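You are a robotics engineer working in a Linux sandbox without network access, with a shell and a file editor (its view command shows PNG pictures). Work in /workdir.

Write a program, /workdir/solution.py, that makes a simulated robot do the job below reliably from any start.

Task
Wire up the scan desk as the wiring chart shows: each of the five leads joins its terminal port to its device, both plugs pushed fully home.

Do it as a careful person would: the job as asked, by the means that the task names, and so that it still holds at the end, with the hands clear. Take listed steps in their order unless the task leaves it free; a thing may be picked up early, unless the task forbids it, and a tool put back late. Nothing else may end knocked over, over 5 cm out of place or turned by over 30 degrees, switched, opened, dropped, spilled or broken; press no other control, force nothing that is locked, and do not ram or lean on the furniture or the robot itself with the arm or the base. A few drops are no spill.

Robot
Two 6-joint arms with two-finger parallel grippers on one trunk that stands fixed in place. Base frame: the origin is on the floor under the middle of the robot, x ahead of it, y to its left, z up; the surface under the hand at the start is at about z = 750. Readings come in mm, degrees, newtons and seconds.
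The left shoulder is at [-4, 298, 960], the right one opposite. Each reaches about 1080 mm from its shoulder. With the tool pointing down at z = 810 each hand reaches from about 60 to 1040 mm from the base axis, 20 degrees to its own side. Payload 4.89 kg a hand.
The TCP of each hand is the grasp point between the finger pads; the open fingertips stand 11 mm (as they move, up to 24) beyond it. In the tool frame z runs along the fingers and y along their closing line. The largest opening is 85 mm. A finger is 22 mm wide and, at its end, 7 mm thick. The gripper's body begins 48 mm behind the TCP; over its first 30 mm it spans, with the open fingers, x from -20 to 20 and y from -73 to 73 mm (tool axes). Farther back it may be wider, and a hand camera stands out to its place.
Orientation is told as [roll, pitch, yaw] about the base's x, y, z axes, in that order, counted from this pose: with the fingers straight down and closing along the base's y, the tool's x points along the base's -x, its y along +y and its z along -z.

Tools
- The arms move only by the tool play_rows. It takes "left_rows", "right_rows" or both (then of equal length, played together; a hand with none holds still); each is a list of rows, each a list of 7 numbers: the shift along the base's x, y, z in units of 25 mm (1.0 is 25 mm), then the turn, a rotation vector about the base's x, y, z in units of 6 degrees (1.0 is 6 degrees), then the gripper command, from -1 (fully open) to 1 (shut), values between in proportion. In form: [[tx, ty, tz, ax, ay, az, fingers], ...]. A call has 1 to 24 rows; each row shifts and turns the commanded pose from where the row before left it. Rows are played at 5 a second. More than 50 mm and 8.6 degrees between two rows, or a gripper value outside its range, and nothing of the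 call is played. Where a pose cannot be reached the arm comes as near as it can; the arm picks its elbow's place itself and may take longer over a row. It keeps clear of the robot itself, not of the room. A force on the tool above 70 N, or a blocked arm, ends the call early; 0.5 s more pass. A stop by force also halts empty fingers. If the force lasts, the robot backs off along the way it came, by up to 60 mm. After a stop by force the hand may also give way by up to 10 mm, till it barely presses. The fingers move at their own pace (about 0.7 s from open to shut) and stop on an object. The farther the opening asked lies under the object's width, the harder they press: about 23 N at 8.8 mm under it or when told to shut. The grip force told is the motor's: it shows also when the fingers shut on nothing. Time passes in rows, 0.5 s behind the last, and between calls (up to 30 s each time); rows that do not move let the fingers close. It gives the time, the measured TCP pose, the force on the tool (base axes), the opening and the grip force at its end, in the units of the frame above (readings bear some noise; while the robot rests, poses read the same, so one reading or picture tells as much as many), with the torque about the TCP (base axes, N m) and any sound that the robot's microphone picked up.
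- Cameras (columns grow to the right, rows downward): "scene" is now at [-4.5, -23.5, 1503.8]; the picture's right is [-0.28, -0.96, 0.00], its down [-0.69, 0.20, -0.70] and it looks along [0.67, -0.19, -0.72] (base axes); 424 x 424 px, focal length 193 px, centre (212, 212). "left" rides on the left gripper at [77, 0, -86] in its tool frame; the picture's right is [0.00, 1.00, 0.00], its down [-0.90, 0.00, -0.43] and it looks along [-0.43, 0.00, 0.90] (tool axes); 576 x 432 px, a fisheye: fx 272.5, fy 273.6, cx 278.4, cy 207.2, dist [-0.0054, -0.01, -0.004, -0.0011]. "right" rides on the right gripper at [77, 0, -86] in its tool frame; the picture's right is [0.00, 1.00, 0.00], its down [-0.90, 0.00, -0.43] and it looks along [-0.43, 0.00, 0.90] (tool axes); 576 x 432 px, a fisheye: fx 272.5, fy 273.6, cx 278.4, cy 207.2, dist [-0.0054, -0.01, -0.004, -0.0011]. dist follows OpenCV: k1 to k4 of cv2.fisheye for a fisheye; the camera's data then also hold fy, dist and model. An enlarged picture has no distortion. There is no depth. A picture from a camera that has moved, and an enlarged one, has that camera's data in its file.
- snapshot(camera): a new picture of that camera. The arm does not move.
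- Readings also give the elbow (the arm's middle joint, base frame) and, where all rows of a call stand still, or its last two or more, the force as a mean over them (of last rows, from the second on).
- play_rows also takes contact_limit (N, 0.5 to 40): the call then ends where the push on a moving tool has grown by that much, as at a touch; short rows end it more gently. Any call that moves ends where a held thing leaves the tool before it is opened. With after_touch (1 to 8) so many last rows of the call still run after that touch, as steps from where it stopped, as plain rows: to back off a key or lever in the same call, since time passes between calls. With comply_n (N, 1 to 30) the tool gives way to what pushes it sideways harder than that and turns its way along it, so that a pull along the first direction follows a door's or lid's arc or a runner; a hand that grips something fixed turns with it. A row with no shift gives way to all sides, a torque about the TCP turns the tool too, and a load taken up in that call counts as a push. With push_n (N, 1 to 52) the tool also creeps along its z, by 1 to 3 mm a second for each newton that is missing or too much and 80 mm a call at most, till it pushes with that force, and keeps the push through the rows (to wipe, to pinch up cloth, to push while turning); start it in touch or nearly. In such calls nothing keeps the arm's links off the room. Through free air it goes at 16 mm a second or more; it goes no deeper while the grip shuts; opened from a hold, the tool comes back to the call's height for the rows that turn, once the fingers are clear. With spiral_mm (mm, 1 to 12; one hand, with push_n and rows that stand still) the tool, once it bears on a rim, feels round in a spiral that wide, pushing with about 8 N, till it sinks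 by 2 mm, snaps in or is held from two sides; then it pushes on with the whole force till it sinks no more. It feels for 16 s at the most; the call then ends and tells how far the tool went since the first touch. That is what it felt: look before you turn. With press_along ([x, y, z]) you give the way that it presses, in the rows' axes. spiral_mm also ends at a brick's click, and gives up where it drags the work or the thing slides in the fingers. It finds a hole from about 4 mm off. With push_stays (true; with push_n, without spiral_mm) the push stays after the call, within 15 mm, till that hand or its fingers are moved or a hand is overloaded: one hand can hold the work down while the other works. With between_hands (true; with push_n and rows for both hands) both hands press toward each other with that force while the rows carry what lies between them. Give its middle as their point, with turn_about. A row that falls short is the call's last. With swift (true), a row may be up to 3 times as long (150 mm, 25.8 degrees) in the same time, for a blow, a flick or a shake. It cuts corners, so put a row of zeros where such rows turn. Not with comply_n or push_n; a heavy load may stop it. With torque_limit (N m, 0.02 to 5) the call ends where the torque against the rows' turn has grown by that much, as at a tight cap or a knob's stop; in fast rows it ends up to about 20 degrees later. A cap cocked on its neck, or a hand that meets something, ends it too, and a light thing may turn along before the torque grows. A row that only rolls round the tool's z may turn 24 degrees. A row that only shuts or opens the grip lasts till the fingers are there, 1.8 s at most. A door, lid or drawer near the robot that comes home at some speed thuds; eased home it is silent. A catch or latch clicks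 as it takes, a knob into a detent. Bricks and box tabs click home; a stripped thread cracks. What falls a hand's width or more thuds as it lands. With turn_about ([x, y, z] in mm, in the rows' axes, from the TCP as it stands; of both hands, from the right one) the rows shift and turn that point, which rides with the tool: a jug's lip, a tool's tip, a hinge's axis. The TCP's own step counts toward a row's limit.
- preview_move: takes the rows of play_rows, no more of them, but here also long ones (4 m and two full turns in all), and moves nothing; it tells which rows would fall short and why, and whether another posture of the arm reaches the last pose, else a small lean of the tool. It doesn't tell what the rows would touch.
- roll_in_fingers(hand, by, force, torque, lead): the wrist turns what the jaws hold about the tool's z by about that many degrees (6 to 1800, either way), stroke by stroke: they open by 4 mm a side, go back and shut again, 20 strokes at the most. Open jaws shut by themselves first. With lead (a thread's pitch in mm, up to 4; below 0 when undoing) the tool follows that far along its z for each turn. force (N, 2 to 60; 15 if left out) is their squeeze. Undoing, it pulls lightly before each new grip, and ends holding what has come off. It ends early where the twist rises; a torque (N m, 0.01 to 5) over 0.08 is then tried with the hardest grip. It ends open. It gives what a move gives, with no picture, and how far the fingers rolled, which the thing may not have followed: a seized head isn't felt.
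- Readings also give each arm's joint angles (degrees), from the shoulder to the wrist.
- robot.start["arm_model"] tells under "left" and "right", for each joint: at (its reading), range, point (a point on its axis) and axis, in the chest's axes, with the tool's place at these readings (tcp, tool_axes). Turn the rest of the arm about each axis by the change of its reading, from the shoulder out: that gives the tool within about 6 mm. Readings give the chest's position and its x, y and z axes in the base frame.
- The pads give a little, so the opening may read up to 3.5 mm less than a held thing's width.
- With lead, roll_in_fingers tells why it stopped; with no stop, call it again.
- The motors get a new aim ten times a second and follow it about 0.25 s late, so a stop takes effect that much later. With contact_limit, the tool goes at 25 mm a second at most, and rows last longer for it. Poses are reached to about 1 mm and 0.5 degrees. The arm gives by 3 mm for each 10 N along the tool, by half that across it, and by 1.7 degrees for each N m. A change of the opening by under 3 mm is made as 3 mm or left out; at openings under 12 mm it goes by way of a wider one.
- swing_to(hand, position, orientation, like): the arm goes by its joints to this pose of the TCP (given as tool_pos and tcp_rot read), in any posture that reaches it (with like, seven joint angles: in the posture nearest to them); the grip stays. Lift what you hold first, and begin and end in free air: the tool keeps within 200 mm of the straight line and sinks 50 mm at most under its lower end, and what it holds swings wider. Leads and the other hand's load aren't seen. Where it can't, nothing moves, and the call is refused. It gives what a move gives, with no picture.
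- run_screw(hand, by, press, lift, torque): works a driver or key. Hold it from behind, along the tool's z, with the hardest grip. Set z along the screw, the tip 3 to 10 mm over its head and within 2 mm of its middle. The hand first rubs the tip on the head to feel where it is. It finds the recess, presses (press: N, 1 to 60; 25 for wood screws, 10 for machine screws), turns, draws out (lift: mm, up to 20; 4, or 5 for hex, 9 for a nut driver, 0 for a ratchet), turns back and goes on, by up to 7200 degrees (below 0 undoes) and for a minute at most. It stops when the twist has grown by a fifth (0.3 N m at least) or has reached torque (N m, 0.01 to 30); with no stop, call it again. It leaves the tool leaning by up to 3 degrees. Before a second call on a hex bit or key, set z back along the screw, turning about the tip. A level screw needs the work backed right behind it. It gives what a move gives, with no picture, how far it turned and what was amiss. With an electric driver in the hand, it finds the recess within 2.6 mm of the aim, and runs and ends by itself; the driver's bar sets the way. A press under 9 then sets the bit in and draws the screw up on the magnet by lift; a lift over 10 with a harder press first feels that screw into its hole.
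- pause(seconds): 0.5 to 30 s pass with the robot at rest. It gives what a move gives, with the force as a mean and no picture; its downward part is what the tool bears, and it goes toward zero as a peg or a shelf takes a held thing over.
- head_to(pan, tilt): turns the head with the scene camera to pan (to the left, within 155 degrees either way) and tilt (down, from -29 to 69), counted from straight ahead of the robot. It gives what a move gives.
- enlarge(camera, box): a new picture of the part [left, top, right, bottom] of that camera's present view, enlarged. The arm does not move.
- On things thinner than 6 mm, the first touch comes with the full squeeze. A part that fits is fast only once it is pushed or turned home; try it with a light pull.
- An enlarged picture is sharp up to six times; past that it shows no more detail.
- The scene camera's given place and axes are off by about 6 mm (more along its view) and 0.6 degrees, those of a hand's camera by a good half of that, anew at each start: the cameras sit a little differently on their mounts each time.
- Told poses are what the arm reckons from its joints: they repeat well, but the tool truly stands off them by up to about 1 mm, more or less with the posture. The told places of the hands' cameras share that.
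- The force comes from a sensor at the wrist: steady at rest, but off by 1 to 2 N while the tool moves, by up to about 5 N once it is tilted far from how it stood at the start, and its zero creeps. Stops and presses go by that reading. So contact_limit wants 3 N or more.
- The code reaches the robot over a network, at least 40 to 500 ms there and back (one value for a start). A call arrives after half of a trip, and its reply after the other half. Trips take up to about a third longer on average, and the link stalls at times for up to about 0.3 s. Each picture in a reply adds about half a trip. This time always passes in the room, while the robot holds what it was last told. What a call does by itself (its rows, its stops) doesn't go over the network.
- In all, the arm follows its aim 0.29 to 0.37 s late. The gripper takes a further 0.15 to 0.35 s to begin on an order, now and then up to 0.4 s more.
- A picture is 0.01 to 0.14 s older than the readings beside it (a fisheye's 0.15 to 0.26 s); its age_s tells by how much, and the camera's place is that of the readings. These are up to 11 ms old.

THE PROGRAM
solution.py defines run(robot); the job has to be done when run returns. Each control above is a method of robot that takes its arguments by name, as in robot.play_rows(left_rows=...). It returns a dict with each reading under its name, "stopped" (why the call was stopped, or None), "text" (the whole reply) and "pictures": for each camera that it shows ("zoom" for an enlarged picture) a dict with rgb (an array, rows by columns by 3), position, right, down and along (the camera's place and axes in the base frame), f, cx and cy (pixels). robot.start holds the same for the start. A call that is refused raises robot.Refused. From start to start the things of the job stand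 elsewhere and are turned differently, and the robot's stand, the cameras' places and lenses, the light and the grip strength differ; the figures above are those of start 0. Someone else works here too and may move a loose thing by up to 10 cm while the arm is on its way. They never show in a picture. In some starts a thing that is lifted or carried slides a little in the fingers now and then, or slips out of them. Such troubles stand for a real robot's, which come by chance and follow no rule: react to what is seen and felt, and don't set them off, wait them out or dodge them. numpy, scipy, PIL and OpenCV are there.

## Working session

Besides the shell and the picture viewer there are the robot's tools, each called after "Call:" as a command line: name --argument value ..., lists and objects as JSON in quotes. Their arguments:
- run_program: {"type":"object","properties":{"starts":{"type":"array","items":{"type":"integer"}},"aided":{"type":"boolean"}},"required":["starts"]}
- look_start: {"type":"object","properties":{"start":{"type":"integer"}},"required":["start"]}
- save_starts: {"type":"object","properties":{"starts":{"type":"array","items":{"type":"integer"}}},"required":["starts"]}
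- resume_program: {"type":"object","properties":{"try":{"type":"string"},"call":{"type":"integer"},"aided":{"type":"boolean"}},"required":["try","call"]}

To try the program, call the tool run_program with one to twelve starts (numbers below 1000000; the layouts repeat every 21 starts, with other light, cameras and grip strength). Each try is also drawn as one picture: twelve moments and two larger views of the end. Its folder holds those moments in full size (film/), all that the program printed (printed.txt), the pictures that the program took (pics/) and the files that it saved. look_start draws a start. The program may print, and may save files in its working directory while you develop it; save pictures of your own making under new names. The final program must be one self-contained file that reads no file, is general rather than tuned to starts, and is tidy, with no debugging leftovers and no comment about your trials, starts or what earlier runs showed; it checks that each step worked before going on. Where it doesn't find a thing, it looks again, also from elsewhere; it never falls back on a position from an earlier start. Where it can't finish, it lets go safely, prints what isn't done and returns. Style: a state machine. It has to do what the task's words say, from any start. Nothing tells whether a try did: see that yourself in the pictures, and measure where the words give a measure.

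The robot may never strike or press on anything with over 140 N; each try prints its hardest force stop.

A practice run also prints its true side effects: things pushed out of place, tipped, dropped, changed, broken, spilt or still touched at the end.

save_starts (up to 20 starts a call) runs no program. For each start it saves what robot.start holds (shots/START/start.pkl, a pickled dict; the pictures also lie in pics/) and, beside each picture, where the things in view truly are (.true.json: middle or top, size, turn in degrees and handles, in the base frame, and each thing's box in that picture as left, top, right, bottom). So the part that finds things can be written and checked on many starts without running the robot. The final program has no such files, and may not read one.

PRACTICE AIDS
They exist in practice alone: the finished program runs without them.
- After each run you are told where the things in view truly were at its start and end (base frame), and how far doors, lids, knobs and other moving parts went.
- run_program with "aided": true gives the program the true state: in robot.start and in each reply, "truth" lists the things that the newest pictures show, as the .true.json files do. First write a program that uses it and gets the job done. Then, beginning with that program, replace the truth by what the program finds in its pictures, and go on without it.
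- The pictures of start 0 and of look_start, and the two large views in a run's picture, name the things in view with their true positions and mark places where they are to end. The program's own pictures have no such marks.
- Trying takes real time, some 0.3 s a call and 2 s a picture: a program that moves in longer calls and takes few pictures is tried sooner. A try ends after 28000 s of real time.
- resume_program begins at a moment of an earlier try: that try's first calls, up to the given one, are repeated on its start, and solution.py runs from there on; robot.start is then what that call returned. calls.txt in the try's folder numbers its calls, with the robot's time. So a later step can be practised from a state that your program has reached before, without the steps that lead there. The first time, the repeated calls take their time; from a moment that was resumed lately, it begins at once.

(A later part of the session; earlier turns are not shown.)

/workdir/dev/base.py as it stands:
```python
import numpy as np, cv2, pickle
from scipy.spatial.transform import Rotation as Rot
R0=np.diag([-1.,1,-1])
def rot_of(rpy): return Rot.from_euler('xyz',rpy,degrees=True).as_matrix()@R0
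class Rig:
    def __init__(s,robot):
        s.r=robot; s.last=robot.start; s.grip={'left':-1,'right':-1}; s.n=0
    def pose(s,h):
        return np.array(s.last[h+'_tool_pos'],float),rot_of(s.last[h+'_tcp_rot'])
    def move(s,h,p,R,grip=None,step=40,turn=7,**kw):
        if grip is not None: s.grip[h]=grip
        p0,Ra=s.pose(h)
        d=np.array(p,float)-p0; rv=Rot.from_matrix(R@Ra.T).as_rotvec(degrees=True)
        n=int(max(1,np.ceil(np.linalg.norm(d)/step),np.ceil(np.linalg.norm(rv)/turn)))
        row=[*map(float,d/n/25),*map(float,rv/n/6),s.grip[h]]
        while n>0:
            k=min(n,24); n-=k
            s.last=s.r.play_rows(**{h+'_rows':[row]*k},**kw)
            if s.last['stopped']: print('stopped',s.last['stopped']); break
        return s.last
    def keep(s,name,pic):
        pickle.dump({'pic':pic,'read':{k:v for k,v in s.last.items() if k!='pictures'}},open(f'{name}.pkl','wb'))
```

```bash
cd /workdir; ls -R runs/004_start0; cat runs/004_start0/calls.txt; head -c 5000 runs/004_start0/printed.txt
```

```text
runs/004_start0:
calls.txt
film
film.png
pics
printed.txt
solution.py

runs/004_start0/film:
00_0s.png
01_0s.png
02_4s.png
03_4s.png
04_9s.png
05_9s.png
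06_15s.png
07_15s.png
08_21s.png
09_21s.png
10_22s.png
11_22s.png

runs/004_start0/pics:
000_left.json
000_left.png
000_right.json
000_right.png
000_scene.json
000_scene.png
003_scene.json
003_scene.png
004_zoom.json
004_zoom.png
005_zoom.json
005_zoom.png
007_right.json
007_right.png
008_zoom.json
008_zoom.png
010_right.json
010_right.png
012_zoom.json
012_zoom.png
014_right.json
014_right.png
015_zoom.json
015_zoom.png
019_left.json
019_left.png
020_zoom.json
020_zoom.png
023_left.json
023_left.png
024_zoom.json
024_zoom.png
1 2.8 s play_rows
2 4.2 s head_to
3 4.4 s snapshot
4 4.6 s enlarge
5 4.9 s enlarge
6 7.4 s play_rows
7 7.6 s snapshot
8 7.8 s enlarge
9 9.3 s play_rows
10 9.5 s snapshot
11 9.8 s enlarge
12 11.6 s play_rows
13 11.8 s snapshot
14 12.1 s enlarge
15 15.2 s play_rows
16 18.8 s play_rows
17 19.0 s snapshot
18 19.3 s enlarge
19 21.0 s play_rows
20 21.2 s snapshot
21 21.5 s enlarge
dict_keys(['stopped', 'text', 'time', 'left_tool_pos', 'left_tcp_rot', 'left_wrist_force', 'left_torque', 'left_width', 'left_grip_force', 'left_joint angles', 'left_elbow', 'right_tool_pos', 'right_tcp_rot', 'right_wrist_force', 'right_torque', 'right_width', 'right_grip_force', 'right_joint angles', 'right_elbow', "left joints allow a turn about the tool's z of", 'chest position', 'chest axes', 'head pan, tilt', 'truth', 'pictures']) time: 2.8
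left_tool_pos: [500.2, 449.8, 1100.0]
left_tcp_rot: [-0.2, 0.1, -0.1]
left_wrist_force: [-0.4, -0.1, -0.1]
left_torque: [0.03, -0.06, 0.02]
left_width: 85.3
left_grip_force: 0.0
left_joint angles: [-21.6, -9.4, 0.0, 104.8, 95.3, 89.8, -21.7]
left_elbow: [-2.2, 388.0, 1378.8]
right_tool_pos: [576.8, -547.4, 1045.1]
right_tcp_rot: [0.0, -0.1, -0.1]
right_wrist_force: [-0.3, -0.4, -0.2]
right_torque: [0.05, -0.03, 0.0]
right_width: 85.3
right_grip_force: 0.0
right_joint angles: [-28.5, 4.7, 0.0, 99.6, 104.4, 89.9, -28.4]
right_elbow: [93.9, -430.0, 1383.9]
left joints allow a turn about the tool's z of: [150.0, -190.0]
chest position: [0.0, 0.2, 960.1]
chest axes: [[1.0, 0.0001, 0.0], [-0.0001, 1.0, 0.0], [0.0, 0.0, 1.0]]
head pan, tilt: [-16.1, 45.7] dict_keys([])
time: 4.2
left_tool_pos: [500.3, 449.8, 1099.9]
left_tcp_rot: [0.0, 0.1, 0.0]
left_wrist_force: [-0.2, -0.5, -0.5]
left_torque: [0.06, -0.02, 0.02]
left_width: 85.3
left_grip_force: 0.1
left_joint angles: [-21.5, -9.4, 0.0, 104.9, 95.4, 90.0, -21.6]
left_elbow: [-2.2, 388.0, 1378.8]
right_tool_pos: [576.8, -547.3, 1045.1]
right_tcp_rot: [0.0, -0.1, -0.1]
right_wrist_force: [-0.3, -0.3, -0.2]
right_torque: [0.04, -0.04, 0.0]
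right_width: 85.3
right_grip_force: 0.1
right_joint angles: [-28.4, 4.7, 0.0, 99.6, 104.3, 90.0, -28.4]
right_elbow: [93.9, -430.0, 1383.9]
chest position: [0.0, 0.2, 960.1]
chest axes: [[1.0, 0.0, 0.0], [0.0, 1.0, 0.0], [0.0, 0.0, 1.0]]
head pan, tilt: [0.0, 25.1] dict_keys([])
taken
3.26 times; it has an f, cx and cy of its own {'position': array([1.140e+01, 1.000e-01, 1.537e+03]), 'right': array([ 7.e-04, -1.e+00,  0.e+00]), 'down': array([-4.242e-01, -3.000e-04, -9.056e-01]), 'along': array([ 9.056e-01,  7.000e-04, -4.242e-01]), 'f': 629.9, 'cx': 267.4, 'cy': 169.6, 'age_s': 0.038, 'rgb': (424, 424, 3)}
time: 7.4
left_tool_pos: [500.3, 449.9, 1099.8]
left_tcp_rot: [0.0, 0.1, 0.0]
left_wrist_force: [-0.2, 0.1, -0.1]
left_torque: [-0.01, -0.04, 0.01]
left_width: 85.3
left_grip_force: 0.0
left_joint angles: [-21.5, -9.4, 0.0, 104.9, 95.4, 90.0, -21.6]
left_elbow: [-2.2, 388.0, 1378.8]
right_tool_pos: [799.7, -449.9, 850.6]
right_tcp_rot: [-0.1, -39.7, -0.1]
right_wrist_force: [-0.5, -0.1, 1.5]
right_torque: [-0.01, 0.06, 0.04]
right_width: 85.3
right_grip_force: 0.1
right_joint angles: [-16.1, 38.4, 0.0, 106.0, 183.0, 80.0, -12.4]
right_elbow: [316.0, -485.8, 1292.9]
right joints allow a turn about the tool's z of: [180.0, -160.0]
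chest position: [0.1, 0.3, 960.1]
chest axes: [[1.0, 0.0001, -0.0001], [-0.0001, 1.0, -0.0001], [0.0001, 0.0001, 1.0]]
head pan, tilt: [0.0, 25.1]
time: 9.3
left_tool_pos: [500.2, 450.0, 1099.8]
left_tcp_rot: [0.0, 0.1, 0.0]
left_wrist_force: [0.1, 0.0, 0.1]
left_torque: [0.0, 0.01, 0.02]
left_width: 85.3
left_grip_force: 0.0
left_joint angles: [-21.5, -9.4, 0.0, 104.9, 95.4, 90.0, -21.6]
left_elbow: [-2.2, 388.0, 1378.8]
right_tool_pos: [800.1, -329.8, 848.6]
right_tcp_rot: [0.0, -40.3, -0.2]
right_wrist_force: [-0.3, 0.1, -0.2]
right_torque: [-0.02, -0.07, 0.03]
right_width: 85.3
right_grip_force: 0.1
right_joint angles: [-4.3, 39.6, 0.0, 104.8, 184.7, 87.3, -3.2]
right_elbow: [331.0, -433.1, 1288.1]
right joints allow a turn about the tool's z of: [170.0, -170.0]
chest position: [0.0, 0.3, 960.1]
chest axes: [[1.0, 0.0001, 0.0], [-0.0001, 1.0, -0.0001], [0.0, 0.0001, 1.0]]
head pan, tilt: [0.0, 25.1]
time: 11.6
left_tool_pos: [500.2, 449.9, 1099.9]
left_tcp_rot: [0.0, 0.1, 0.0]
left_wrist_force: [0.2, 0.2, 0.0]
left_torque: [-0.02, 0.03, 0.01]
left_width: 85.3
left_grip_force: 0.1
left_joint angles: [-21.5, -9.4, 0.0, 104.9, 95.4, 90.0, -21.6]
left_elbow: [-2.2, 388.0, 1378.8]
right_tool_pos: [799.8, -200.4, 850.5]
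right_tcp_rot: [0.1, -40.2, 0.4]
right_wrist_force: [0.8, 0.2, 0.8]
right_torque: [-0.03, 0.14, 0.01]
right_width: 85.3
right_grip_force: 0.0
right_joint angles: [8.1, 42.1, 0.0, 98.9, 181.0, 94.8, 5.9]
right_elbow: [340.9, -372.9, 1275.0]
right joints allow a turn about the tool's z of: [170.0, -180.0]
chest position: [0.0, 0.3, 960.1]
chest axes: [[1.0, 0.0001, 0.0], [-0.0001, 1.0, -0.0001], [0.0, 0.0001, 1.0]]
head pan, tilt: [0.0, 25.1]
time: 18.8
left_tool_pos: [799.4, 99.4, 849.3]
left_tcp_rot: [-0.2, -39.8, 0.3]
left_wrist_force: [-1.3, -0.4, -1.1]
left_torque: [0.02, -0.26, 0.08]
left_width: 85.3
left_grip_force: 0.1
left_joint angles: [17.1, 45.7, 0.0, 90.6, 174.9, 100.9, 13.6]
left_elbow: [348.9, 324.0, 1257.0]
right_tool_pos: [650.0, -549.7, 1000.2]
right_tcp_rot: [-0.2, 0.0, 0.0]
right_wrist_force: [0.2, -0.1, -1.2]
right_torque: [0.0,
```

View /workdir/runs/004_start0/film.png

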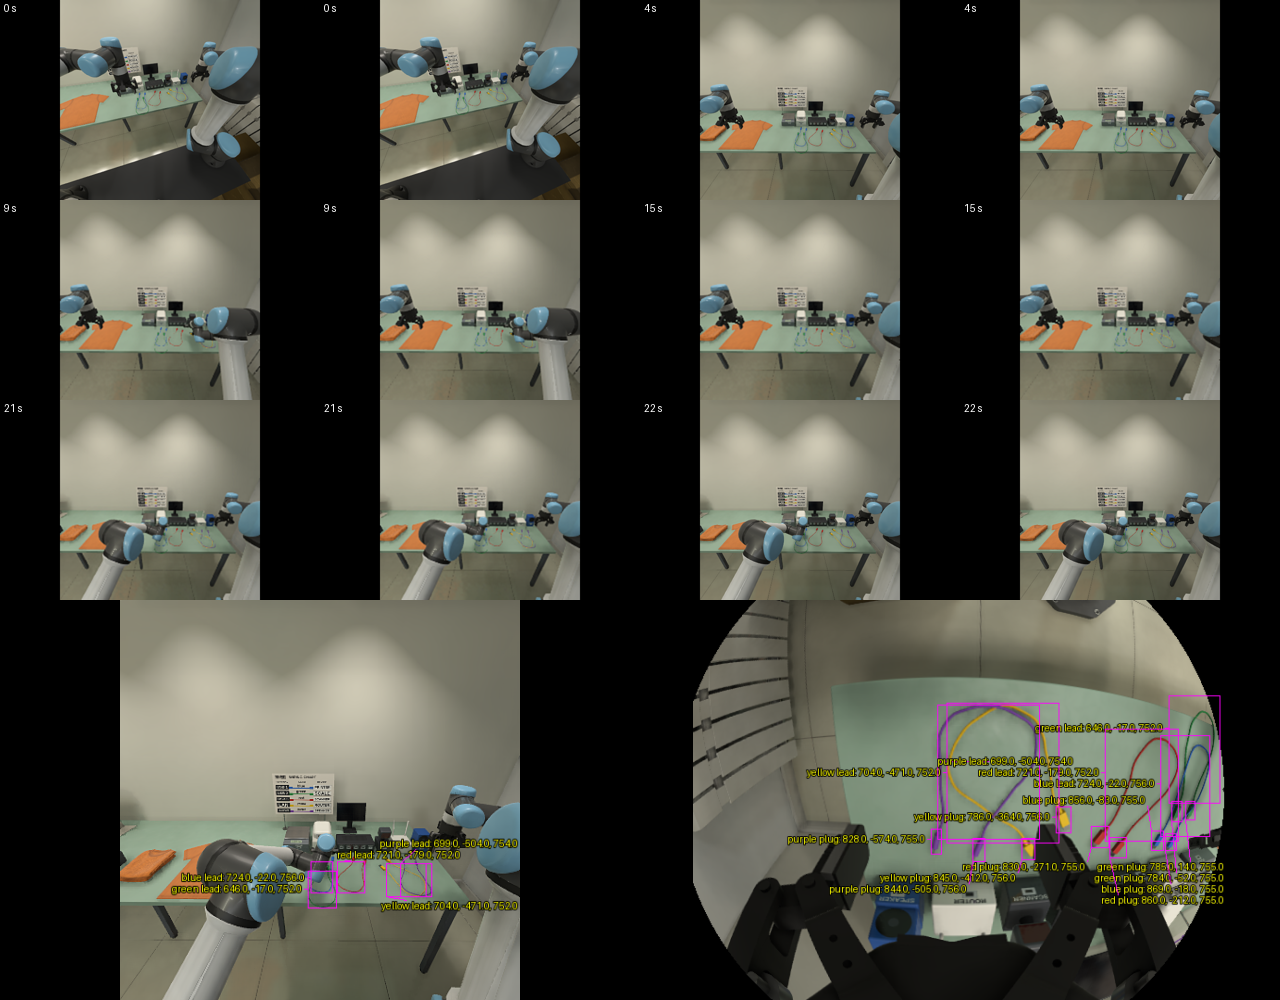

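```bash
cd /workdir; cat > dev/tile.py <<'E'
import sys, cv2, numpy as np
# tile.py out cols scale rot files...
out,cols,scale,rot=sys.argv[1],int(sys.argv[2]),float(sys.argv[3]),int(sys.argv[4])
ims=[]
for f in sys.argv[5:]:
    im=cv2.imread(f)
    if rot: im=im[::-1,::-1]
    im=cv2.resize(im,None,fx=scale,fy=scale,interpolation=cv2.INTER_CUBIC if scale>1 else cv2.INTER_AREA).copy()
    cv2.putText(im,f.split('/')[-1][:-4],(3,14),0,0.5,(0,255,255),1)
    ims.append(im)
H=max(i.shape[0] for i in ims); W=max(i.shape[1] for i in ims)
ims=[cv2.copyMakeBorder(i,0,H-i.shape[0],0,W-i.shape[1],0) for i in ims]
while len(ims)%cols: ims.append(np.zeros_like(ims[0]))
cv2.imwrite(out,np.vstack([np.hstack(ims[i:i+cols]) for i in range(0,len(ims),cols)]))
E
P=runs/004_start0/pics; python3 dev/tile.py view/a.png 2 1.6 0 $P/004_zoom.png $P/005_zoom.png;  python3 dev/tile.py view/b.png 3 1 1 $P/023_left.png $P/019_left.png $P/014_right.png $P/010_right.png $P/007_right.png $P/015_zoom.png; cat $P/015_zoom.json
```

```text
{"position": [685.6, -200.9, 866.6], "right": [-0.0086, 1.0, 0.0038], "down": [0.4113, 0.0002, 0.9115], "along": [0.9115, 0.0093, -0.4113], "f": 671.5, "cx": 282.5, "cy": 157.7, "age_s": 0.203}
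```

View /workdir/view/a.png

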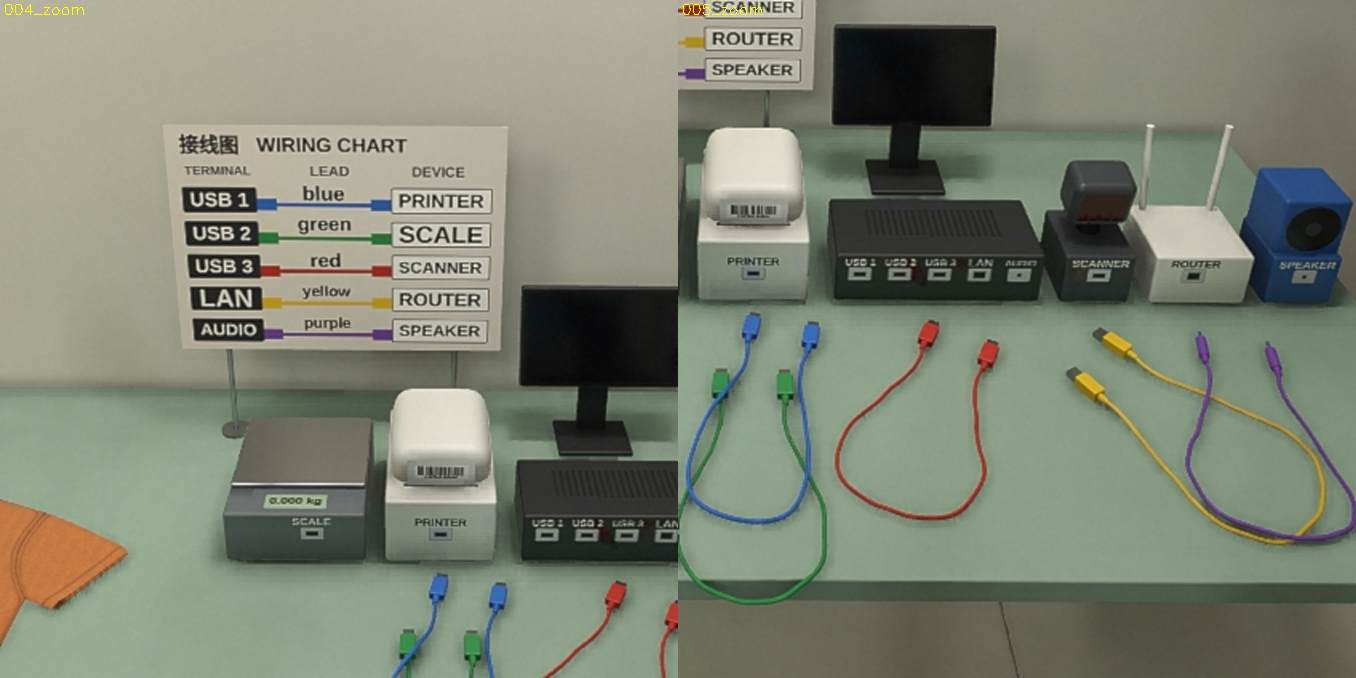

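View /workdir/view/b.png

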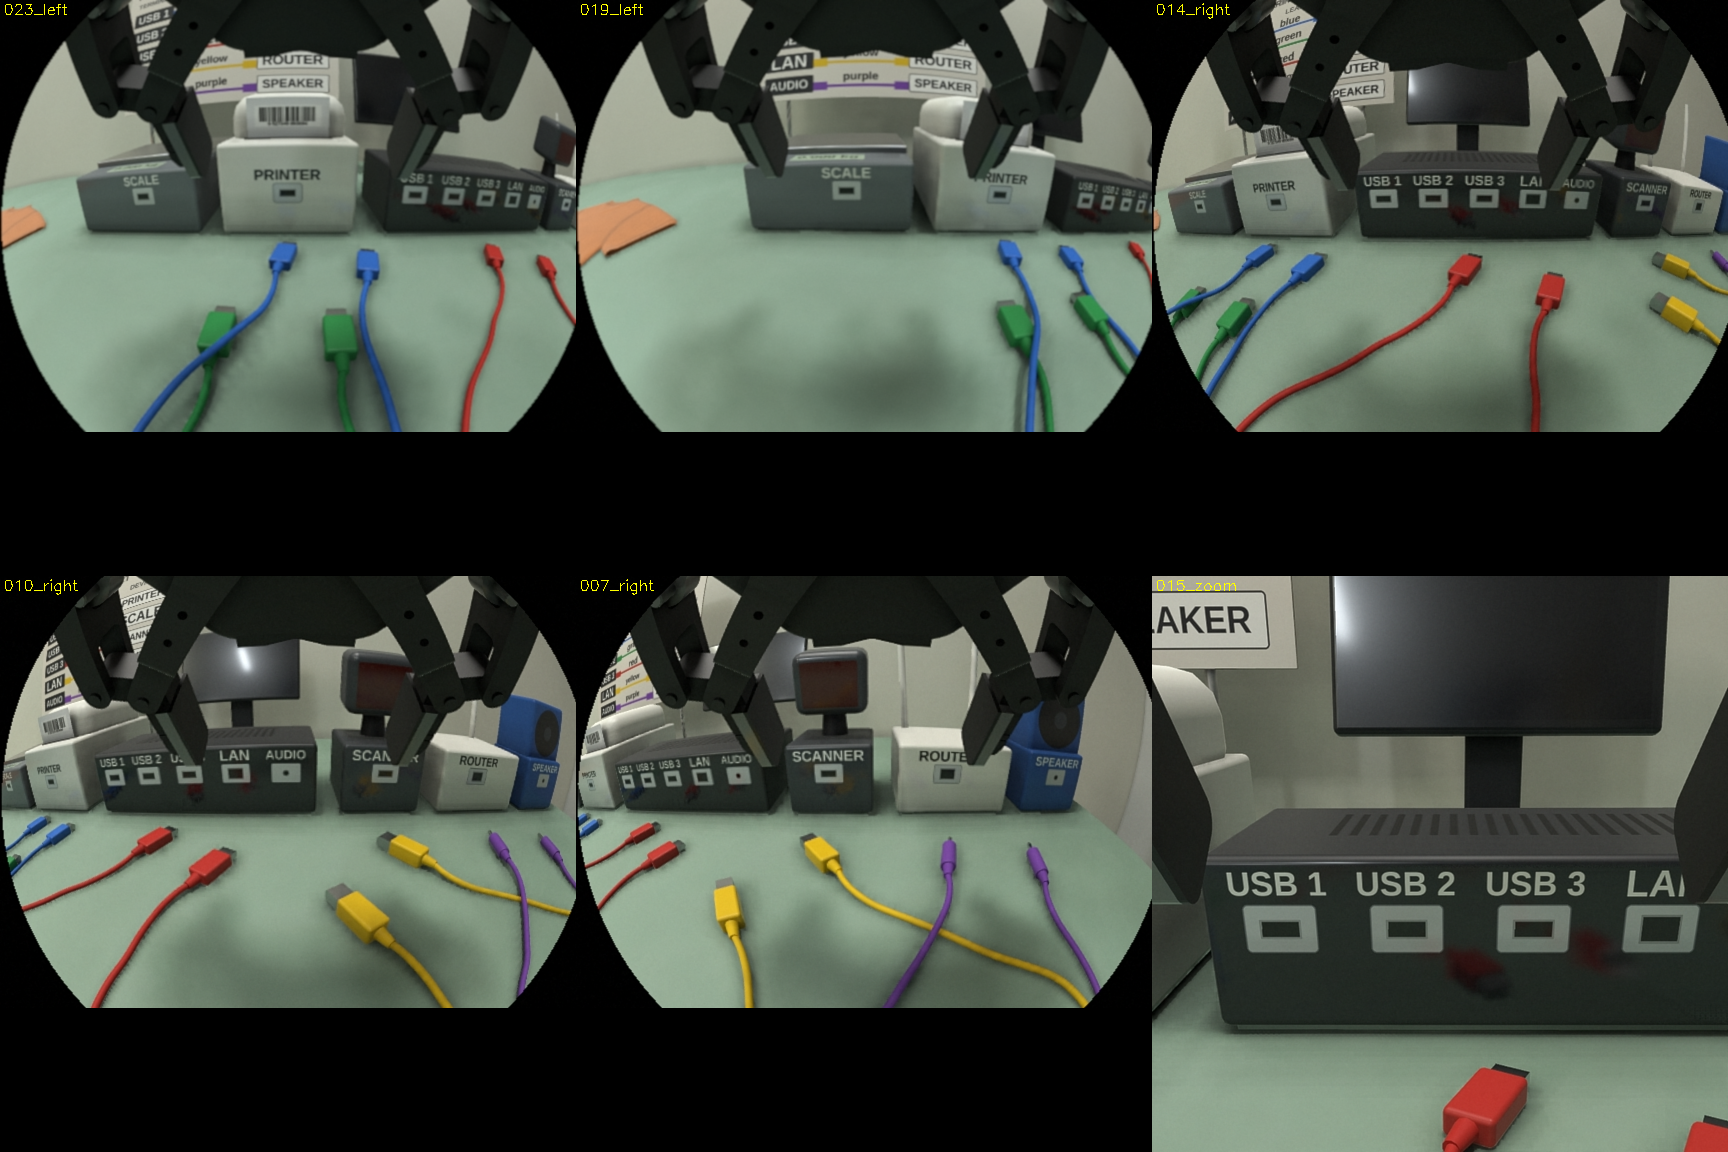

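```bash
cd /workdir; cat dev/base.py > solution.py; cat >> solution.py <<'E'
def run(robot):
    g=Rig(robot)
    r=g.move('left',[500,450,1100],rot_of([0,0,0]))
    r=g.move('right',[500,-650,1100],rot_of([0,0,0]))
    r=robot.head_to(pan=-5,tilt=30)
    r=robot.snapshot(camera='scene'); p=r['pictures']['scene']
    def box(c,half):
        v=np.array(c)-p['position']; z=v@p['along']
        u=p['cx']+p['f']*(v@p['right'])/z; w=p['cy']+p['f']*(v@p['down'])/z; h=half*p['f']/z
        return [int(u-h),int(w-h),int(u+h),int(w+h)]
    r=robot.enlarge(camera='scene',box=box([1130,80,960],230))
    r=robot.enlarge(camera='scene',box=box([830,-30,760],240))
    r=robot.enlarge(camera='scene',box=box([830,-450,760],260))
E
```

```text
(no output)
```

Call:
run_program --starts '[0,1,2,3,4,5,6,7,8,9,10,11]' --aided true

```text
start 0: the program ran to its end; ended at 7 s after 7 calls; force stops 0; side effects: none; picture: runs/005_start0/film.png
truly, at the start (base frame, mm): green lead middle [646.0, -17.0, 752.0]; green plug middle [785.0, 14.0, 755.0], turned -91.0 degrees; green plug middle [784.0, -52.0, 755.0], turned -91.0 degrees; blue lead middle [724.0, -22.0, 756.0]; blue plug middle [869.0, -18.0, 755.0], turned -102.0 degrees; blue plug middle [856.0, -83.0, 755.0], turned -102.0 degrees; red lead middle [721.0, -179.0, 752.0]; red plug middle [860.0, -212.0, 755.0], turned -117.0 degrees; red plug middle [830.0, -271.0, 755.0], turned -117.0 degrees; yellow lead middle [704.0, -471.0, 752.0]; yellow plug middle [786.0, -364.0, 756.0], turned -60.0 degrees; yellow plug middle [845.0, -412.0, 756.0], turned -52.0 degrees; purple lead middle [699.0, -504.0, 754.0]; purple plug middle [844.0, -505.0, 756.0], turned -105.0 degrees; purple plug middle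 [828.0, -574.0, 755.0], turned -103.0 degrees
truly, at the end (base frame, mm): green lead middle [646.0, -17.0, 752.0]; green plug middle [785.0, 14.0, 755.0], turned -91.0 degrees; green plug middle [784.0, -52.0, 755.0], turned -91.0 degrees; blue lead middle [724.0, -22.0, 756.0]; blue plug middle [869.0, -18.0, 755.0], turned -102.0 degrees; blue plug middle [856.0, -83.0, 755.0], turned -102.0 degrees; red lead middle [721.0, -179.0, 752.0]; red plug middle [860.0, -212.0, 755.0], turned -117.0 degrees; red plug middle [830.0, -271.0, 755.0], turned -117.0 degrees; yellow lead middle [704.0, -471.0, 752.0]; yellow plug middle [786.0, -364.0, 756.0], turned -60.0 degrees; yellow plug middle [845.0, -412.0, 756.0], turned -52.0 degrees; purple lead middle [699.0, -504.0, 754.0]; purple plug middle [844.0, -505.0, 756.0], turned -105.0 degrees; purple plug middle [828.0, -574.0, 755.0], turned -103.0 degrees

start 1: the program ran to its end; ended at 7 s after 7 calls; force stops 0; side effects: none; picture: runs/005_start1/film.png
truly, at the start (base frame, mm): green lead middle [662.0, 104.0, 752.0]; green plug middle [804.0, 98.0, 755.0], turned -106.0 degrees; green plug middle [786.0, 34.0, 755.0], turned -106.0 degrees; blue lead middle [675.0, -154.0, 752.0]; blue plug middle [799.0, -82.0, 755.0], turned -72.0 degrees; red lead middle [690.0, -293.0, 752.0]; red plug middle [806.0, -227.0, 755.0], turned -76.0 degrees; red plug middle [842.0, -290.0, 755.0], turned -79.0 degrees; yellow lead middle [724.0, -439.0, 752.0]; yellow plug middle [868.0, -445.0, 756.0], turned -106.0 degrees; yellow plug middle [850.0, -509.0, 756.0], turned -106.0 degrees; purple lead middle [683.0, -609.0, 752.0]; purple plug middle [828.0, -612.0, 755.0], turned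 -104.0 degrees; purple plug middle [811.0, -676.0, 755.0], turned -105.0 degrees
truly, at the end (base frame, mm): green lead middle [662.0, 104.0, 752.0]; green plug middle [804.0, 98.0, 755.0], turned -106.0 degrees; green plug middle [786.0, 34.0, 755.0], turned -106.0 degrees; blue lead middle [675.0, -154.0, 752.0]; blue plug middle [799.0, -82.0, 755.0], turned -72.0 degrees; blue plug middle [816.0, -146.0, 755.0], turned -75.0 degrees; red lead middle [690.0, -293.0, 752.0]; red plug middle [806.0, -227.0, 755.0], turned -76.0 degrees; red plug middle [842.0, -290.0, 755.0], turned -79.0 degrees; yellow lead middle [724.0, -439.0, 752.0]; yellow plug middle [868.0, -445.0, 756.0], turned -106.0 degrees; yellow plug middle [850.0, -509.0, 756.0], turned -106.0 degrees; purple lead middle [683.0, -609.0, 752.0]; purple plug middle [828.0, -612.0, 755.0], turned -104.0 degrees; purple plug middle [811.0, -676.0, 755.0], turned -105.0 degrees

start 2: the program ran to its end; ended at 7 s after 7 calls; force stops 0; side effects: none; picture: runs/005_start2/film.png
truly, at the start (base frame, mm): green lead middle [626.0, 85.0, 752.0]; green plug middle [768.0, 75.0, 755.0], turned -108.0 degrees; green plug middle [748.0, 12.0, 755.0], turned -108.0 degrees; blue lead middle [670.0, -68.0, 752.0]; blue plug middle [812.0, -83.0, 755.0], turned -109.0 degrees; blue plug middle [790.0, -145.0, 755.0], turned -109.0 degrees; red lead middle [692.0, -357.0, 753.0]; red plug middle [845.0, -325.0, 755.0], turned -91.0 degrees; red plug middle [813.0, -385.0, 756.0], turned -83.0 degrees; yellow lead middle [713.0, -413.0, 753.0]; yellow plug middle [848.0, -444.0, 756.0], turned -111.0 degrees; yellow plug middle [831.0, -503.0, 756.0], turned -112.0 degrees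; purple lead middle [632.0, -623.0, 752.0]; purple plug middle [766.0, -570.0, 755.0], turned -81.0 degrees; purple plug middle [776.0, -634.0, 755.0], turned -81.0 degrees
truly, at the end (base frame, mm): green lead middle [626.0, 85.0, 752.0]; green plug middle [768.0, 75.0, 755.0], turned -108.0 degrees; green plug middle [748.0, 12.0, 755.0], turned -108.0 degrees; blue lead middle [670.0, -68.0, 752.0]; blue plug middle [812.0, -83.0, 755.0], turned -109.0 degrees; blue plug middle [790.0, -145.0, 755.0], turned -109.0 degrees; red lead middle [692.0, -357.0, 753.0]; red plug middle [845.0, -325.0, 755.0], turned -91.0 degrees; red plug middle [813.0, -385.0, 756.0], turned -83.0 degrees; yellow lead middle [713.0, -413.0, 753.0]; yellow plug middle [848.0, -444.0, 756.0], turned -111.0 degrees; yellow plug middle [831.0, -503.0, 756.0], turned -112.0 degrees; purple lead middle [632.0, -623.0, 752.0]; purple plug middle [766.0, -570.0, 755.0], turned -81.0 degrees; purple plug middle [776.0, -634.0, 755.0], turned -81.0 degrees

start 3: the program ran to its end; ended at 7 s after 7 calls; force stops 0; side effects: none; picture: runs/005_start3/film.png
truly, at the start (base frame, mm): green lead middle [702.0, 61.0, 752.0]; green plug middle [844.0, 72.0, 755.0], turned -99.0 degrees; green plug middle [833.0, 7.0, 755.0], turned -99.0 degrees; blue lead middle [663.0, -123.0, 754.0]; blue plug middle [819.0, -59.0, 755.0], turned -82.0 degrees; blue plug middle [775.0, -137.0, 755.0], turned -70.0 degrees; red lead middle [699.0, -219.0, 754.0]; red plug middle [832.0, -165.0, 755.0], turned -74.0 degrees; red plug middle [839.0, -228.0, 755.0], turned -83.0 degrees; yellow lead middle [693.0, -329.0, 752.0]; yellow plug middle [836.0, -305.0, 756.0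], turned -94.0 degrees; yellow plug middle [831.0, -371.0, 756.0], turned -95.0 degrees; purple lead middle [642.0, -538.0, 752.0]; purple plug middle [787.0, -544.0, 755.0], turned -106.0 degrees; purple plug middle [769.0, -607.0, 755.0], turned -106.0 degrees
truly, at the end (base frame, mm): green lead middle [702.0, 61.0, 752.0]; green plug middle [844.0, 72.0, 755.0], turned -99.0 degrees; green plug middle [833.0, 7.0, 755.0], turned -99.0 degrees; blue lead middle [663.0, -123.0, 754.0]; blue plug middle [819.0, -59.0, 755.0], turned -82.0 degrees; blue plug middle [775.0, -137.0, 755.0], turned -70.0 degrees; red lead middle [699.0, -219.0, 754.0]; red plug middle [832.0, -165.0, 755.0], turned -74.0 degrees; red plug middle [839.0, -228.0, 755.0], turned -83.0 degrees; yellow lead middle [693.0, -329.0, 752.0]; yellow plug middle [836.0, -305.0, 756.0], turned -94.0 degrees; yellow plug middle [831.0, -371.0, 756.0], turned -95.0 degrees; purple lead middle [642.0, -538.0, 752.0]; purple plug middle [787.0, -544.0, 755.0], turned -106.0 degrees; purple plug middle [769.0, -607.0, 755.0], turned -106.0 degrees

start 4: the program ran to its end; ended at 7 s after 7 calls; force stops 0; side effects: none; picture: runs/005_start4/film.png
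truly, at the start (base frame, mm): green lead middle [649.0, 134.0, 752.0]; green plug middle [785.0, 92.0, 755.0], turned -121.0 degrees; green plug middle [751.0, 35.0, 755.0], turned -121.0 degrees; blue lead middle [727.0, -87.0, 752.0]; blue plug middle [865.0, -48.0, 755.0], turned -88.0 degrees; blue plug middle [867.0, -114.0, 755.0], turned -88.0 degrees; red lead middle [677.0, -316.0, 752.0]; red plug middle [818.0, -294.0, 755.0], turned -68.0 degrees; yellow lead middle [617.0, -408.0, 753.0]; yellow plug middle [758.0, -360.0, 757.0], turned -82.0 degrees; yellow plug middle [757.0, -434.0, 757.0], turned -82.0 degrees; purple lead middle [696.0, -501.0, 752.0]; purple plug middle [839.0, -524.0, 755.0], turned -113.0 degrees; purple plug middle [814.0, -584.0, 755.0], turned -114.0 degrees
truly, at the end (base frame, mm): green lead middle [649.0, 134.0, 752.0]; green plug middle [785.0, 92.0, 755.0], turned -121.0 degrees; green plug middle [751.0, 35.0, 755.0], turned -121.0 degrees; blue lead middle [727.0, -87.0, 752.0]; blue plug middle [865.0, -48.0, 755.0], turned -88.0 degrees; blue plug middle [867.0, -114.0, 755.0], turned -88.0 degrees; red lead middle [677.0, -316.0, 752.0]; red plug middle [793.0, -233.0, 755.0], turned -67.0 degrees; red plug middle [818.0, -294.0, 755.0], turned -68.0 degrees; yellow lead middle [617.0, -408.0, 753.0]; yellow plug middle [758.0, -360.0, 757.0], turned -82.0 degrees; yellow plug middle [757.0, -434.0, 757.0], turned -82.0 degrees; purple lead middle [696.0, -501.0, 752.0]; purple plug middle [839.0, -524.0, 755.0], turned -113.0 degrees; purple plug middle [814.0, -584.0, 755.0], turned -114.0 degrees

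start 5: the program ran to its end; ended at 9 s after 7 calls; force stops 0; side effects: none; picture: runs/005_start5/film.png
truly, at the start (base frame, mm): green lead middle [600.0, -34.0, 749.0]; green plug middle [741.0, -27.0, 755.0], turned -101.0 degrees; green plug middle [729.0, -92.0, 755.0], turned -101.0 degrees; blue lead middle [704.0, -98.0, 754.0]; blue plug middle [850.0, -62.0, 755.0], turned -112.0 degrees; blue plug middle [825.0, -123.0, 755.0], turned -112.0 degrees; red lead middle [671.0, -254.0, 752.0]; red plug middle [820.0, -237.0, 755.0], turned -95.0 degrees; red plug middle [797.0, -302.0, 755.0], turned -95.0 degrees; yellow lead middle [722.0, -389.0, 752.0]; yellow plug middle [865.0, -366.0, 756.0], turned -91.0 degrees; yellow plug middle [858.0, -432.0, 756.0], turned -96.0 degrees; purple lead middle [600.0, -508.0, 749.0]; purple plug middle [740.0, -472.0, 755.0], turned -88.0 degrees; purple plug middle [742.0, -536.0, 755.0], turned -88.0 degrees
truly, at the end (base frame, mm): green lead middle [600.0, -34.0, 749.0]; green plug middle [741.0, -27.0, 755.0], turned -101.0 degrees; green plug middle [729.0, -92.0, 755.0], turned -101.0 degrees; blue lead middle [704.0, -98.0, 754.0]; blue plug middle [850.0, -62.0, 755.0], turned -112.0 degrees; blue plug middle [825.0, -123.0, 755.0], turned -112.0 degrees; red lead middle [671.0, -254.0, 752.0]; red plug middle [820.0, -237.0, 755.0], turned -95.0 degrees; red plug middle [797.0, -302.0, 755.0], turned -95.0 degrees; yellow lead middle [722.0, -389.0, 752.0]; yellow plug middle [865.0, -366.0, 756.0], turned -91.0 degrees; yellow plug middle [858.0, -432.0, 756.0], turned -96.0 degrees; purple lead middle [600.0, -508.0, 749.0]; purple plug middle [740.0, -472.0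, 755.0], turned -88.0 degrees; purple plug middle [742.0, -536.0, 755.0], turned -88.0 degrees

start 6: the program ran to its end; ended at 6 s after 7 calls; force stops 0; side effects: none; picture: runs/005_start6/film.png
truly, at the start (base frame, mm): green lead middle [688.0, -11.0, 754.0]; green plug middle [815.0, 82.0, 755.0], turned -71.0 degrees; green plug middle [813.0, 7.0, 755.0], turned -61.0 degrees; blue lead middle [692.0, -122.0, 753.0]; red lead middle [695.0, -249.0, 752.0]; red plug middle [828.0, -301.0, 755.0], turned -125.0 degrees; red plug middle [790.0, -356.0, 755.0], turned -125.0 degrees; yellow lead middle [703.0, -393.0, 752.0]; yellow plug middle [844.0, -424.0, 756.0], turned -116.0 degrees; yellow plug middle [815.0, -484.0, 756.0], turned -116.0 degrees; purple lead middle [703.0, -576.0, 752.0]; purple plug middle [848.0, -573.0, 755.0], turned -102.0 degrees; purple plug middle [834.0, -637.0, 755.0], turned -102.0 degrees
truly, at the end (base frame, mm): green lead middle [688.0, -11.0, 754.0]; green plug middle [815.0, 82.0, 755.0], turned -71.0 degrees; green plug middle [813.0, 7.0, 755.0], turned -61.0 degrees; blue lead middle [692.0, -122.0, 753.0]; blue plug middle [836.0, -121.0, 755.0], turned -98.0 degrees; blue plug middle [819.0, -184.0, 755.0], turned -104.0 degrees; red lead middle [695.0, -249.0, 752.0]; red plug middle [828.0, -301.0, 755.0], turned -125.0 degrees; red plug middle [790.0, -356.0, 755.0], turned -125.0 degrees; yellow lead middle [703.0, -393.0, 752.0]; yellow plug middle [844.0, -424.0, 756.0], turned -116.0 degrees; yellow plug middle [815.0, -484.0, 756.0], turned -116.0 degrees; purple lead middle [703.0, -576.0, 752.0]; purple plug middle [848.0, -573.0, 755.0], turned -102.0 degrees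; purple plug middle [834.0, -637.0, 755.0], turned -102.0 degrees

start 7: the program ran to its end; ended at 6 s after 7 calls; force stops 0; side effects: none; picture: runs/005_start7/film.png
truly, at the start (base frame, mm): green lead middle [706.0, -64.0, 752.0]; green plug middle [804.0, 39.0, 755.0], turned -57.0 degrees; green plug middle [840.0, -16.0, 755.0], turned -57.0 degrees; blue lead middle [655.0, -224.0, 752.0]; blue plug middle [763.0, -131.0, 755.0], turned -63.0 degrees; blue plug middle [793.0, -190.0, 755.0], turned -63.0 degrees; red lead middle [697.0, -306.0, 754.0]; red plug middle [840.0, -295.0, 755.0], turned -99.0 degrees; red plug middle [827.0, -360.0, 755.0], turned -100.0 degrees; yellow lead middle [683.0, -462.0, 754.0]; yellow plug middle [826.0, -421.0, 756.0], turned -83.0 degrees; yellow plug middle [822.0, -495.0, 756.0], turned -89.0 degrees; purple lead middle [700.0, -586.0, 752.0]; purple plug middle [839.0, -624.0, 755.0], turned -118.0 degrees; purple plug middle [808.0, -682.0, 755.0], turned -118.0 degrees
truly, at the end (base frame, mm): green lead middle [706.0, -64.0, 752.0]; green plug middle [804.0, 39.0, 755.0], turned -57.0 degrees; green plug middle [840.0, -16.0, 755.0], turned -57.0 degrees; blue lead middle [655.0, -224.0, 752.0]; blue plug middle [763.0, -131.0, 755.0], turned -63.0 degrees; blue plug middle [793.0, -190.0, 755.0], turned -63.0 degrees; red lead middle [697.0, -306.0, 754.0]; red plug middle [840.0, -295.0, 755.0], turned -99.0 degrees; red plug middle [827.0, -360.0, 755.0], turned -100.0 degrees; yellow lead middle [683.0, -462.0, 754.0]; yellow plug middle [826.0, -421.0, 756.0], turned -83.0 degrees; yellow plug middle [822.0, -495.0, 756.0], turned -89.0 degrees; purple lead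 middle [700.0, -586.0, 752.0]; purple plug middle [839.0, -624.0, 755.0], turned -118.0 degrees; purple plug middle [808.0, -682.0, 755.0], turned -118.0 degrees

start 8: the program ran to its end; ended at 9 s after 7 calls; force stops 0; side effects: none; picture: runs/005_start8/film.png
truly, at the start (base frame, mm): green lead middle [602.0, -10.0, 750.0]; green plug middle [724.0, 63.0, 755.0], turned -73.0 degrees; green plug middle [744.0, 0.0, 755.0], turned -73.0 degrees; blue lead middle [711.0, -171.0, 752.0]; blue plug middle [848.0, -132.0, 755.0], turned -87.0 degrees; blue plug middle [851.0, -198.0, 755.0], turned -87.0 degrees; red lead middle [690.0, -321.0, 752.0]; red plug middle [828.0, -284.0, 755.0], turned -88.0 degrees; red plug middle [830.0, -350.0, 755.0], turned -88.0 degrees; yellow lead middle [719.0, -477.0, 752.0]; yellow plug middle [855.0, -431.0, 756.0], turned -84.0 degrees; yellow plug middle [862.0, -497.0, 756.0], turned -85.0 degrees; purple lead middle [671.0, -701.0, 752.0]; purple plug middle [767.0, -592.0, 755.0], turned -55.0 degrees; purple plug middle [805.0, -646.0, 755.0], turned -55.0 degrees
truly, at the end (base frame, mm): green lead middle [602.0, -10.0, 750.0]; green plug middle [724.0, 63.0, 755.0], turned -73.0 degrees; green plug middle [744.0, 0.0, 755.0], turned -73.0 degrees; blue lead middle [711.0, -171.0, 752.0]; blue plug middle [848.0, -132.0, 755.0], turned -87.0 degrees; blue plug middle [851.0, -198.0, 755.0], turned -87.0 degrees; red lead middle [690.0, -321.0, 752.0]; red plug middle [828.0, -284.0, 755.0], turned -88.0 degrees; red plug middle [830.0, -350.0, 755.0], turned -88.0 degrees; yellow lead middle [719.0, -477.0, 752.0]; yellow plug middle [855.0, -431.0, 756.0], turned -84.0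 degrees; yellow plug middle [862.0, -497.0, 756.0], turned -85.0 degrees; purple lead middle [671.0, -701.0, 752.0]; purple plug middle [767.0, -592.0, 755.0], turned -55.0 degrees; purple plug middle [805.0, -646.0, 755.0], turned -55.0 degrees

start 9: the program ran to its end; ended at 8 s after 7 calls; force stops 0; side effects: none; picture: runs/005_start9/film.png
truly, at the start (base frame, mm): green lead middle [711.0, 79.0, 752.0]; green plug middle [853.0, 65.0, 755.0], turned -109.0 degrees; green plug middle [831.0, 3.0, 755.0], turned -109.0 degrees; blue lead middle [696.0, -208.0, 752.0]; blue plug middle [795.0, -105.0, 755.0], turned -58.0 degrees; blue plug middle [830.0, -161.0, 755.0], turned -58.0 degrees; red lead middle [689.0, -282.0, 755.0]; red plug middle [829.0, -307.0, 755.0], turned -89.0 degrees; yellow lead middle [695.0, -382.0, 754.0]; yellow plug middle [846.0, -358.0, 756.0], turned -90.0 degrees; yellow plug middle [823.0, -422.0, 757.0], turned -90.0 degrees; purple lead middle [718.0, -487.0, 753.0]; purple plug middle [859.0, -463.0, 755.0], turned -93.0 degrees; purple plug middle [857.0, -528.0, 755.0], turned -93.0 degrees
truly, at the end (base frame, mm): green lead middle [711.0, 79.0, 752.0]; green plug middle [853.0, 65.0, 755.0], turned -109.0 degrees; green plug middle [831.0, 3.0, 755.0], turned -109.0 degrees; blue lead middle [696.0, -208.0, 752.0]; blue plug middle [795.0, -105.0, 755.0], turned -58.0 degrees; blue plug middle [830.0, -161.0, 755.0], turned -58.0 degrees; red lead middle [689.0, -282.0, 755.0]; red plug middle [825.0, -240.0, 755.0], turned -89.0 degrees; red plug middle [829.0, -307.0, 755.0], turned -89.0 degrees; yellow lead middle [695.0, -382.0, 754.0]; yellow plug middle [846.0,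 -358.0, 756.0], turned -90.0 degrees; yellow plug middle [823.0, -422.0, 757.0], turned -90.0 degrees; purple lead middle [718.0, -487.0, 753.0]; purple plug middle [859.0, -463.0, 755.0], turned -93.0 degrees; purple plug middle [857.0, -528.0, 755.0], turned -93.0 degrees

start 10: the program ran to its end; ended at 9 s after 7 calls; force stops 0; side effects: none; picture: runs/005_start10/film.png
truly, at the start (base frame, mm): green lead middle [711.0, 89.0, 752.0]; green plug middle [853.0, 76.0, 755.0], turned -108.0 degrees; green plug middle [832.0, 14.0, 755.0], turned -108.0 degrees; blue lead middle [684.0, -29.0, 754.0]; blue plug middle [818.0, -73.0, 755.0], turned -121.0 degrees; blue plug middle [786.0, -130.0, 755.0], turned -127.0 degrees; red lead middle [717.0, -217.0, 753.0]; red plug middle [855.0, -236.0, 755.0], turned -88.0 degrees; yellow lead middle [662.0, -326.0, 754.0]; yellow plug middle [802.0, -303.0, 757.0], turned -96.0 degrees; yellow plug middle [801.0, -373.0, 757.0], turned -95.0 degrees; purple lead middle [712.0, -419.0, 753.0]; purple plug middle [857.0, -425.0, 755.0], turned -104.0 degrees; purple plug middle [839.0, -488.0, 755.0], turned -107.0 degrees
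truly, at the end (base frame, mm): green lead middle [711.0, 89.0, 752.0]; green plug middle [853.0, 76.0, 755.0], turned -108.0 degrees; green plug middle [832.0, 14.0, 755.0], turned -108.0 degrees; blue lead middle [684.0, -29.0, 754.0]; blue plug middle [818.0, -73.0, 755.0], turned -121.0 degrees; blue plug middle [786.0, -130.0, 755.0], turned -127.0 degrees; red lead middle [717.0, -217.0, 753.0]; red plug middle [854.0, -170.0, 755.0], turned -87.0 degrees; red plug middle [855.0, -236.0, 755.0], turned -88.0 degrees; yellow lead middle [662.0, -326.0, 754.0]; yellow plug middle [802.0, -303.0, 757.0], turned -96.0 degrees; yellow plug middle [801.0, -373.0, 757.0], turned -95.0 degrees; purple lead middle [712.0, -419.0, 753.0]; purple plug middle [857.0, -425.0, 755.0], turned -104.0 degrees; purple plug middle [839.0, -488.0, 755.0], turned -107.0 degrees

start 11: the program ran to its end; ended at 7 s after 7 calls; force stops 0; side effects: none; picture: runs/005_start11/film.png
truly, at the start (base frame, mm): green lead middle [691.0, 5.0, 753.0]; green plug middle [819.0, 65.0, 755.0], turned -79.0 degrees; green plug middle [835.0, 2.0, 755.0], turned -81.0 degrees; blue lead middle [695.0, -36.0, 753.0]; blue plug middle [826.0, -93.0, 755.0], turned -128.0 degrees; blue plug middle [786.0, -145.0, 755.0], turned -127.0 degrees; red lead middle [719.0, -221.0, 752.0]; red plug middle [859.0, -164.0, 755.0], turned -101.0 degrees; red plug middle [846.0, -229.0, 755.0], turned -101.0 degrees; yellow lead middle [665.0, -434.0, 752.0]; yellow plug middle [808.0, -414.0, 756.0], turned -95.0 degrees; yellow plug middle [802.0, -480.0, 756.0], turned -95.0 degrees; purple lead middle [719.0, -704.0, 752.0]; purple plug middle [817.0, -597.0,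 755.0], turned -56.0 degrees; purple plug middle [854.0, -652.0, 755.0], turned -56.0 degrees
truly, at the end (base frame, mm): green lead middle [691.0, 5.0, 753.0]; green plug middle [819.0, 65.0, 755.0], turned -79.0 degrees; green plug middle [835.0, 2.0, 755.0], turned -81.0 degrees; blue lead middle [695.0, -36.0, 753.0]; blue plug middle [826.0, -93.0, 755.0], turned -128.0 degrees; blue plug middle [786.0, -145.0, 755.0], turned -127.0 degrees; red lead middle [719.0, -221.0, 752.0]; red plug middle [859.0, -164.0, 755.0], turned -101.0 degrees; red plug middle [846.0, -229.0, 755.0], turned -101.0 degrees; yellow lead middle [665.0, -434.0, 752.0]; yellow plug middle [808.0, -414.0, 756.0], turned -95.0 degrees; yellow plug middle [802.0, -480.0, 756.0], turned -95.0 degrees; purple lead middle [719.0, -704.0, 752.0]; purple plug middle [817.0, -597.0, 755.0], turned -56.0 degrees; purple plug middle [854.0, -652.0, 755.0], turned -56.0 degrees
```

```bash
cd /workdir; ls runs/005_start3/pics; F=""; for s in 0 1 2 3 4 5 6 7 8 9 10 11; do F="$F $(ls runs/005_start$s/pics/*zoom.png | head -1)"; done; python3 dev/tile.py view/a.png 4 1 0 $F;  F=""; for s in 0 1 2 3 4 5 6 7 8 9 10 11; do F="$F $(ls runs/005_start$s/pics/*zoom.png | tail -1)"; done; python3 dev/tile.py view/b.png 4 1 0 $F
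```

```text
000_left.json
000_left.png
000_right.json
000_right.png
000_scene.json
000_scene.png
005_scene.json
005_scene.png
006_zoom.json
006_zoom.png
007_zoom.json
007_zoom.png
008_zoom.json
008_zoom.png
```

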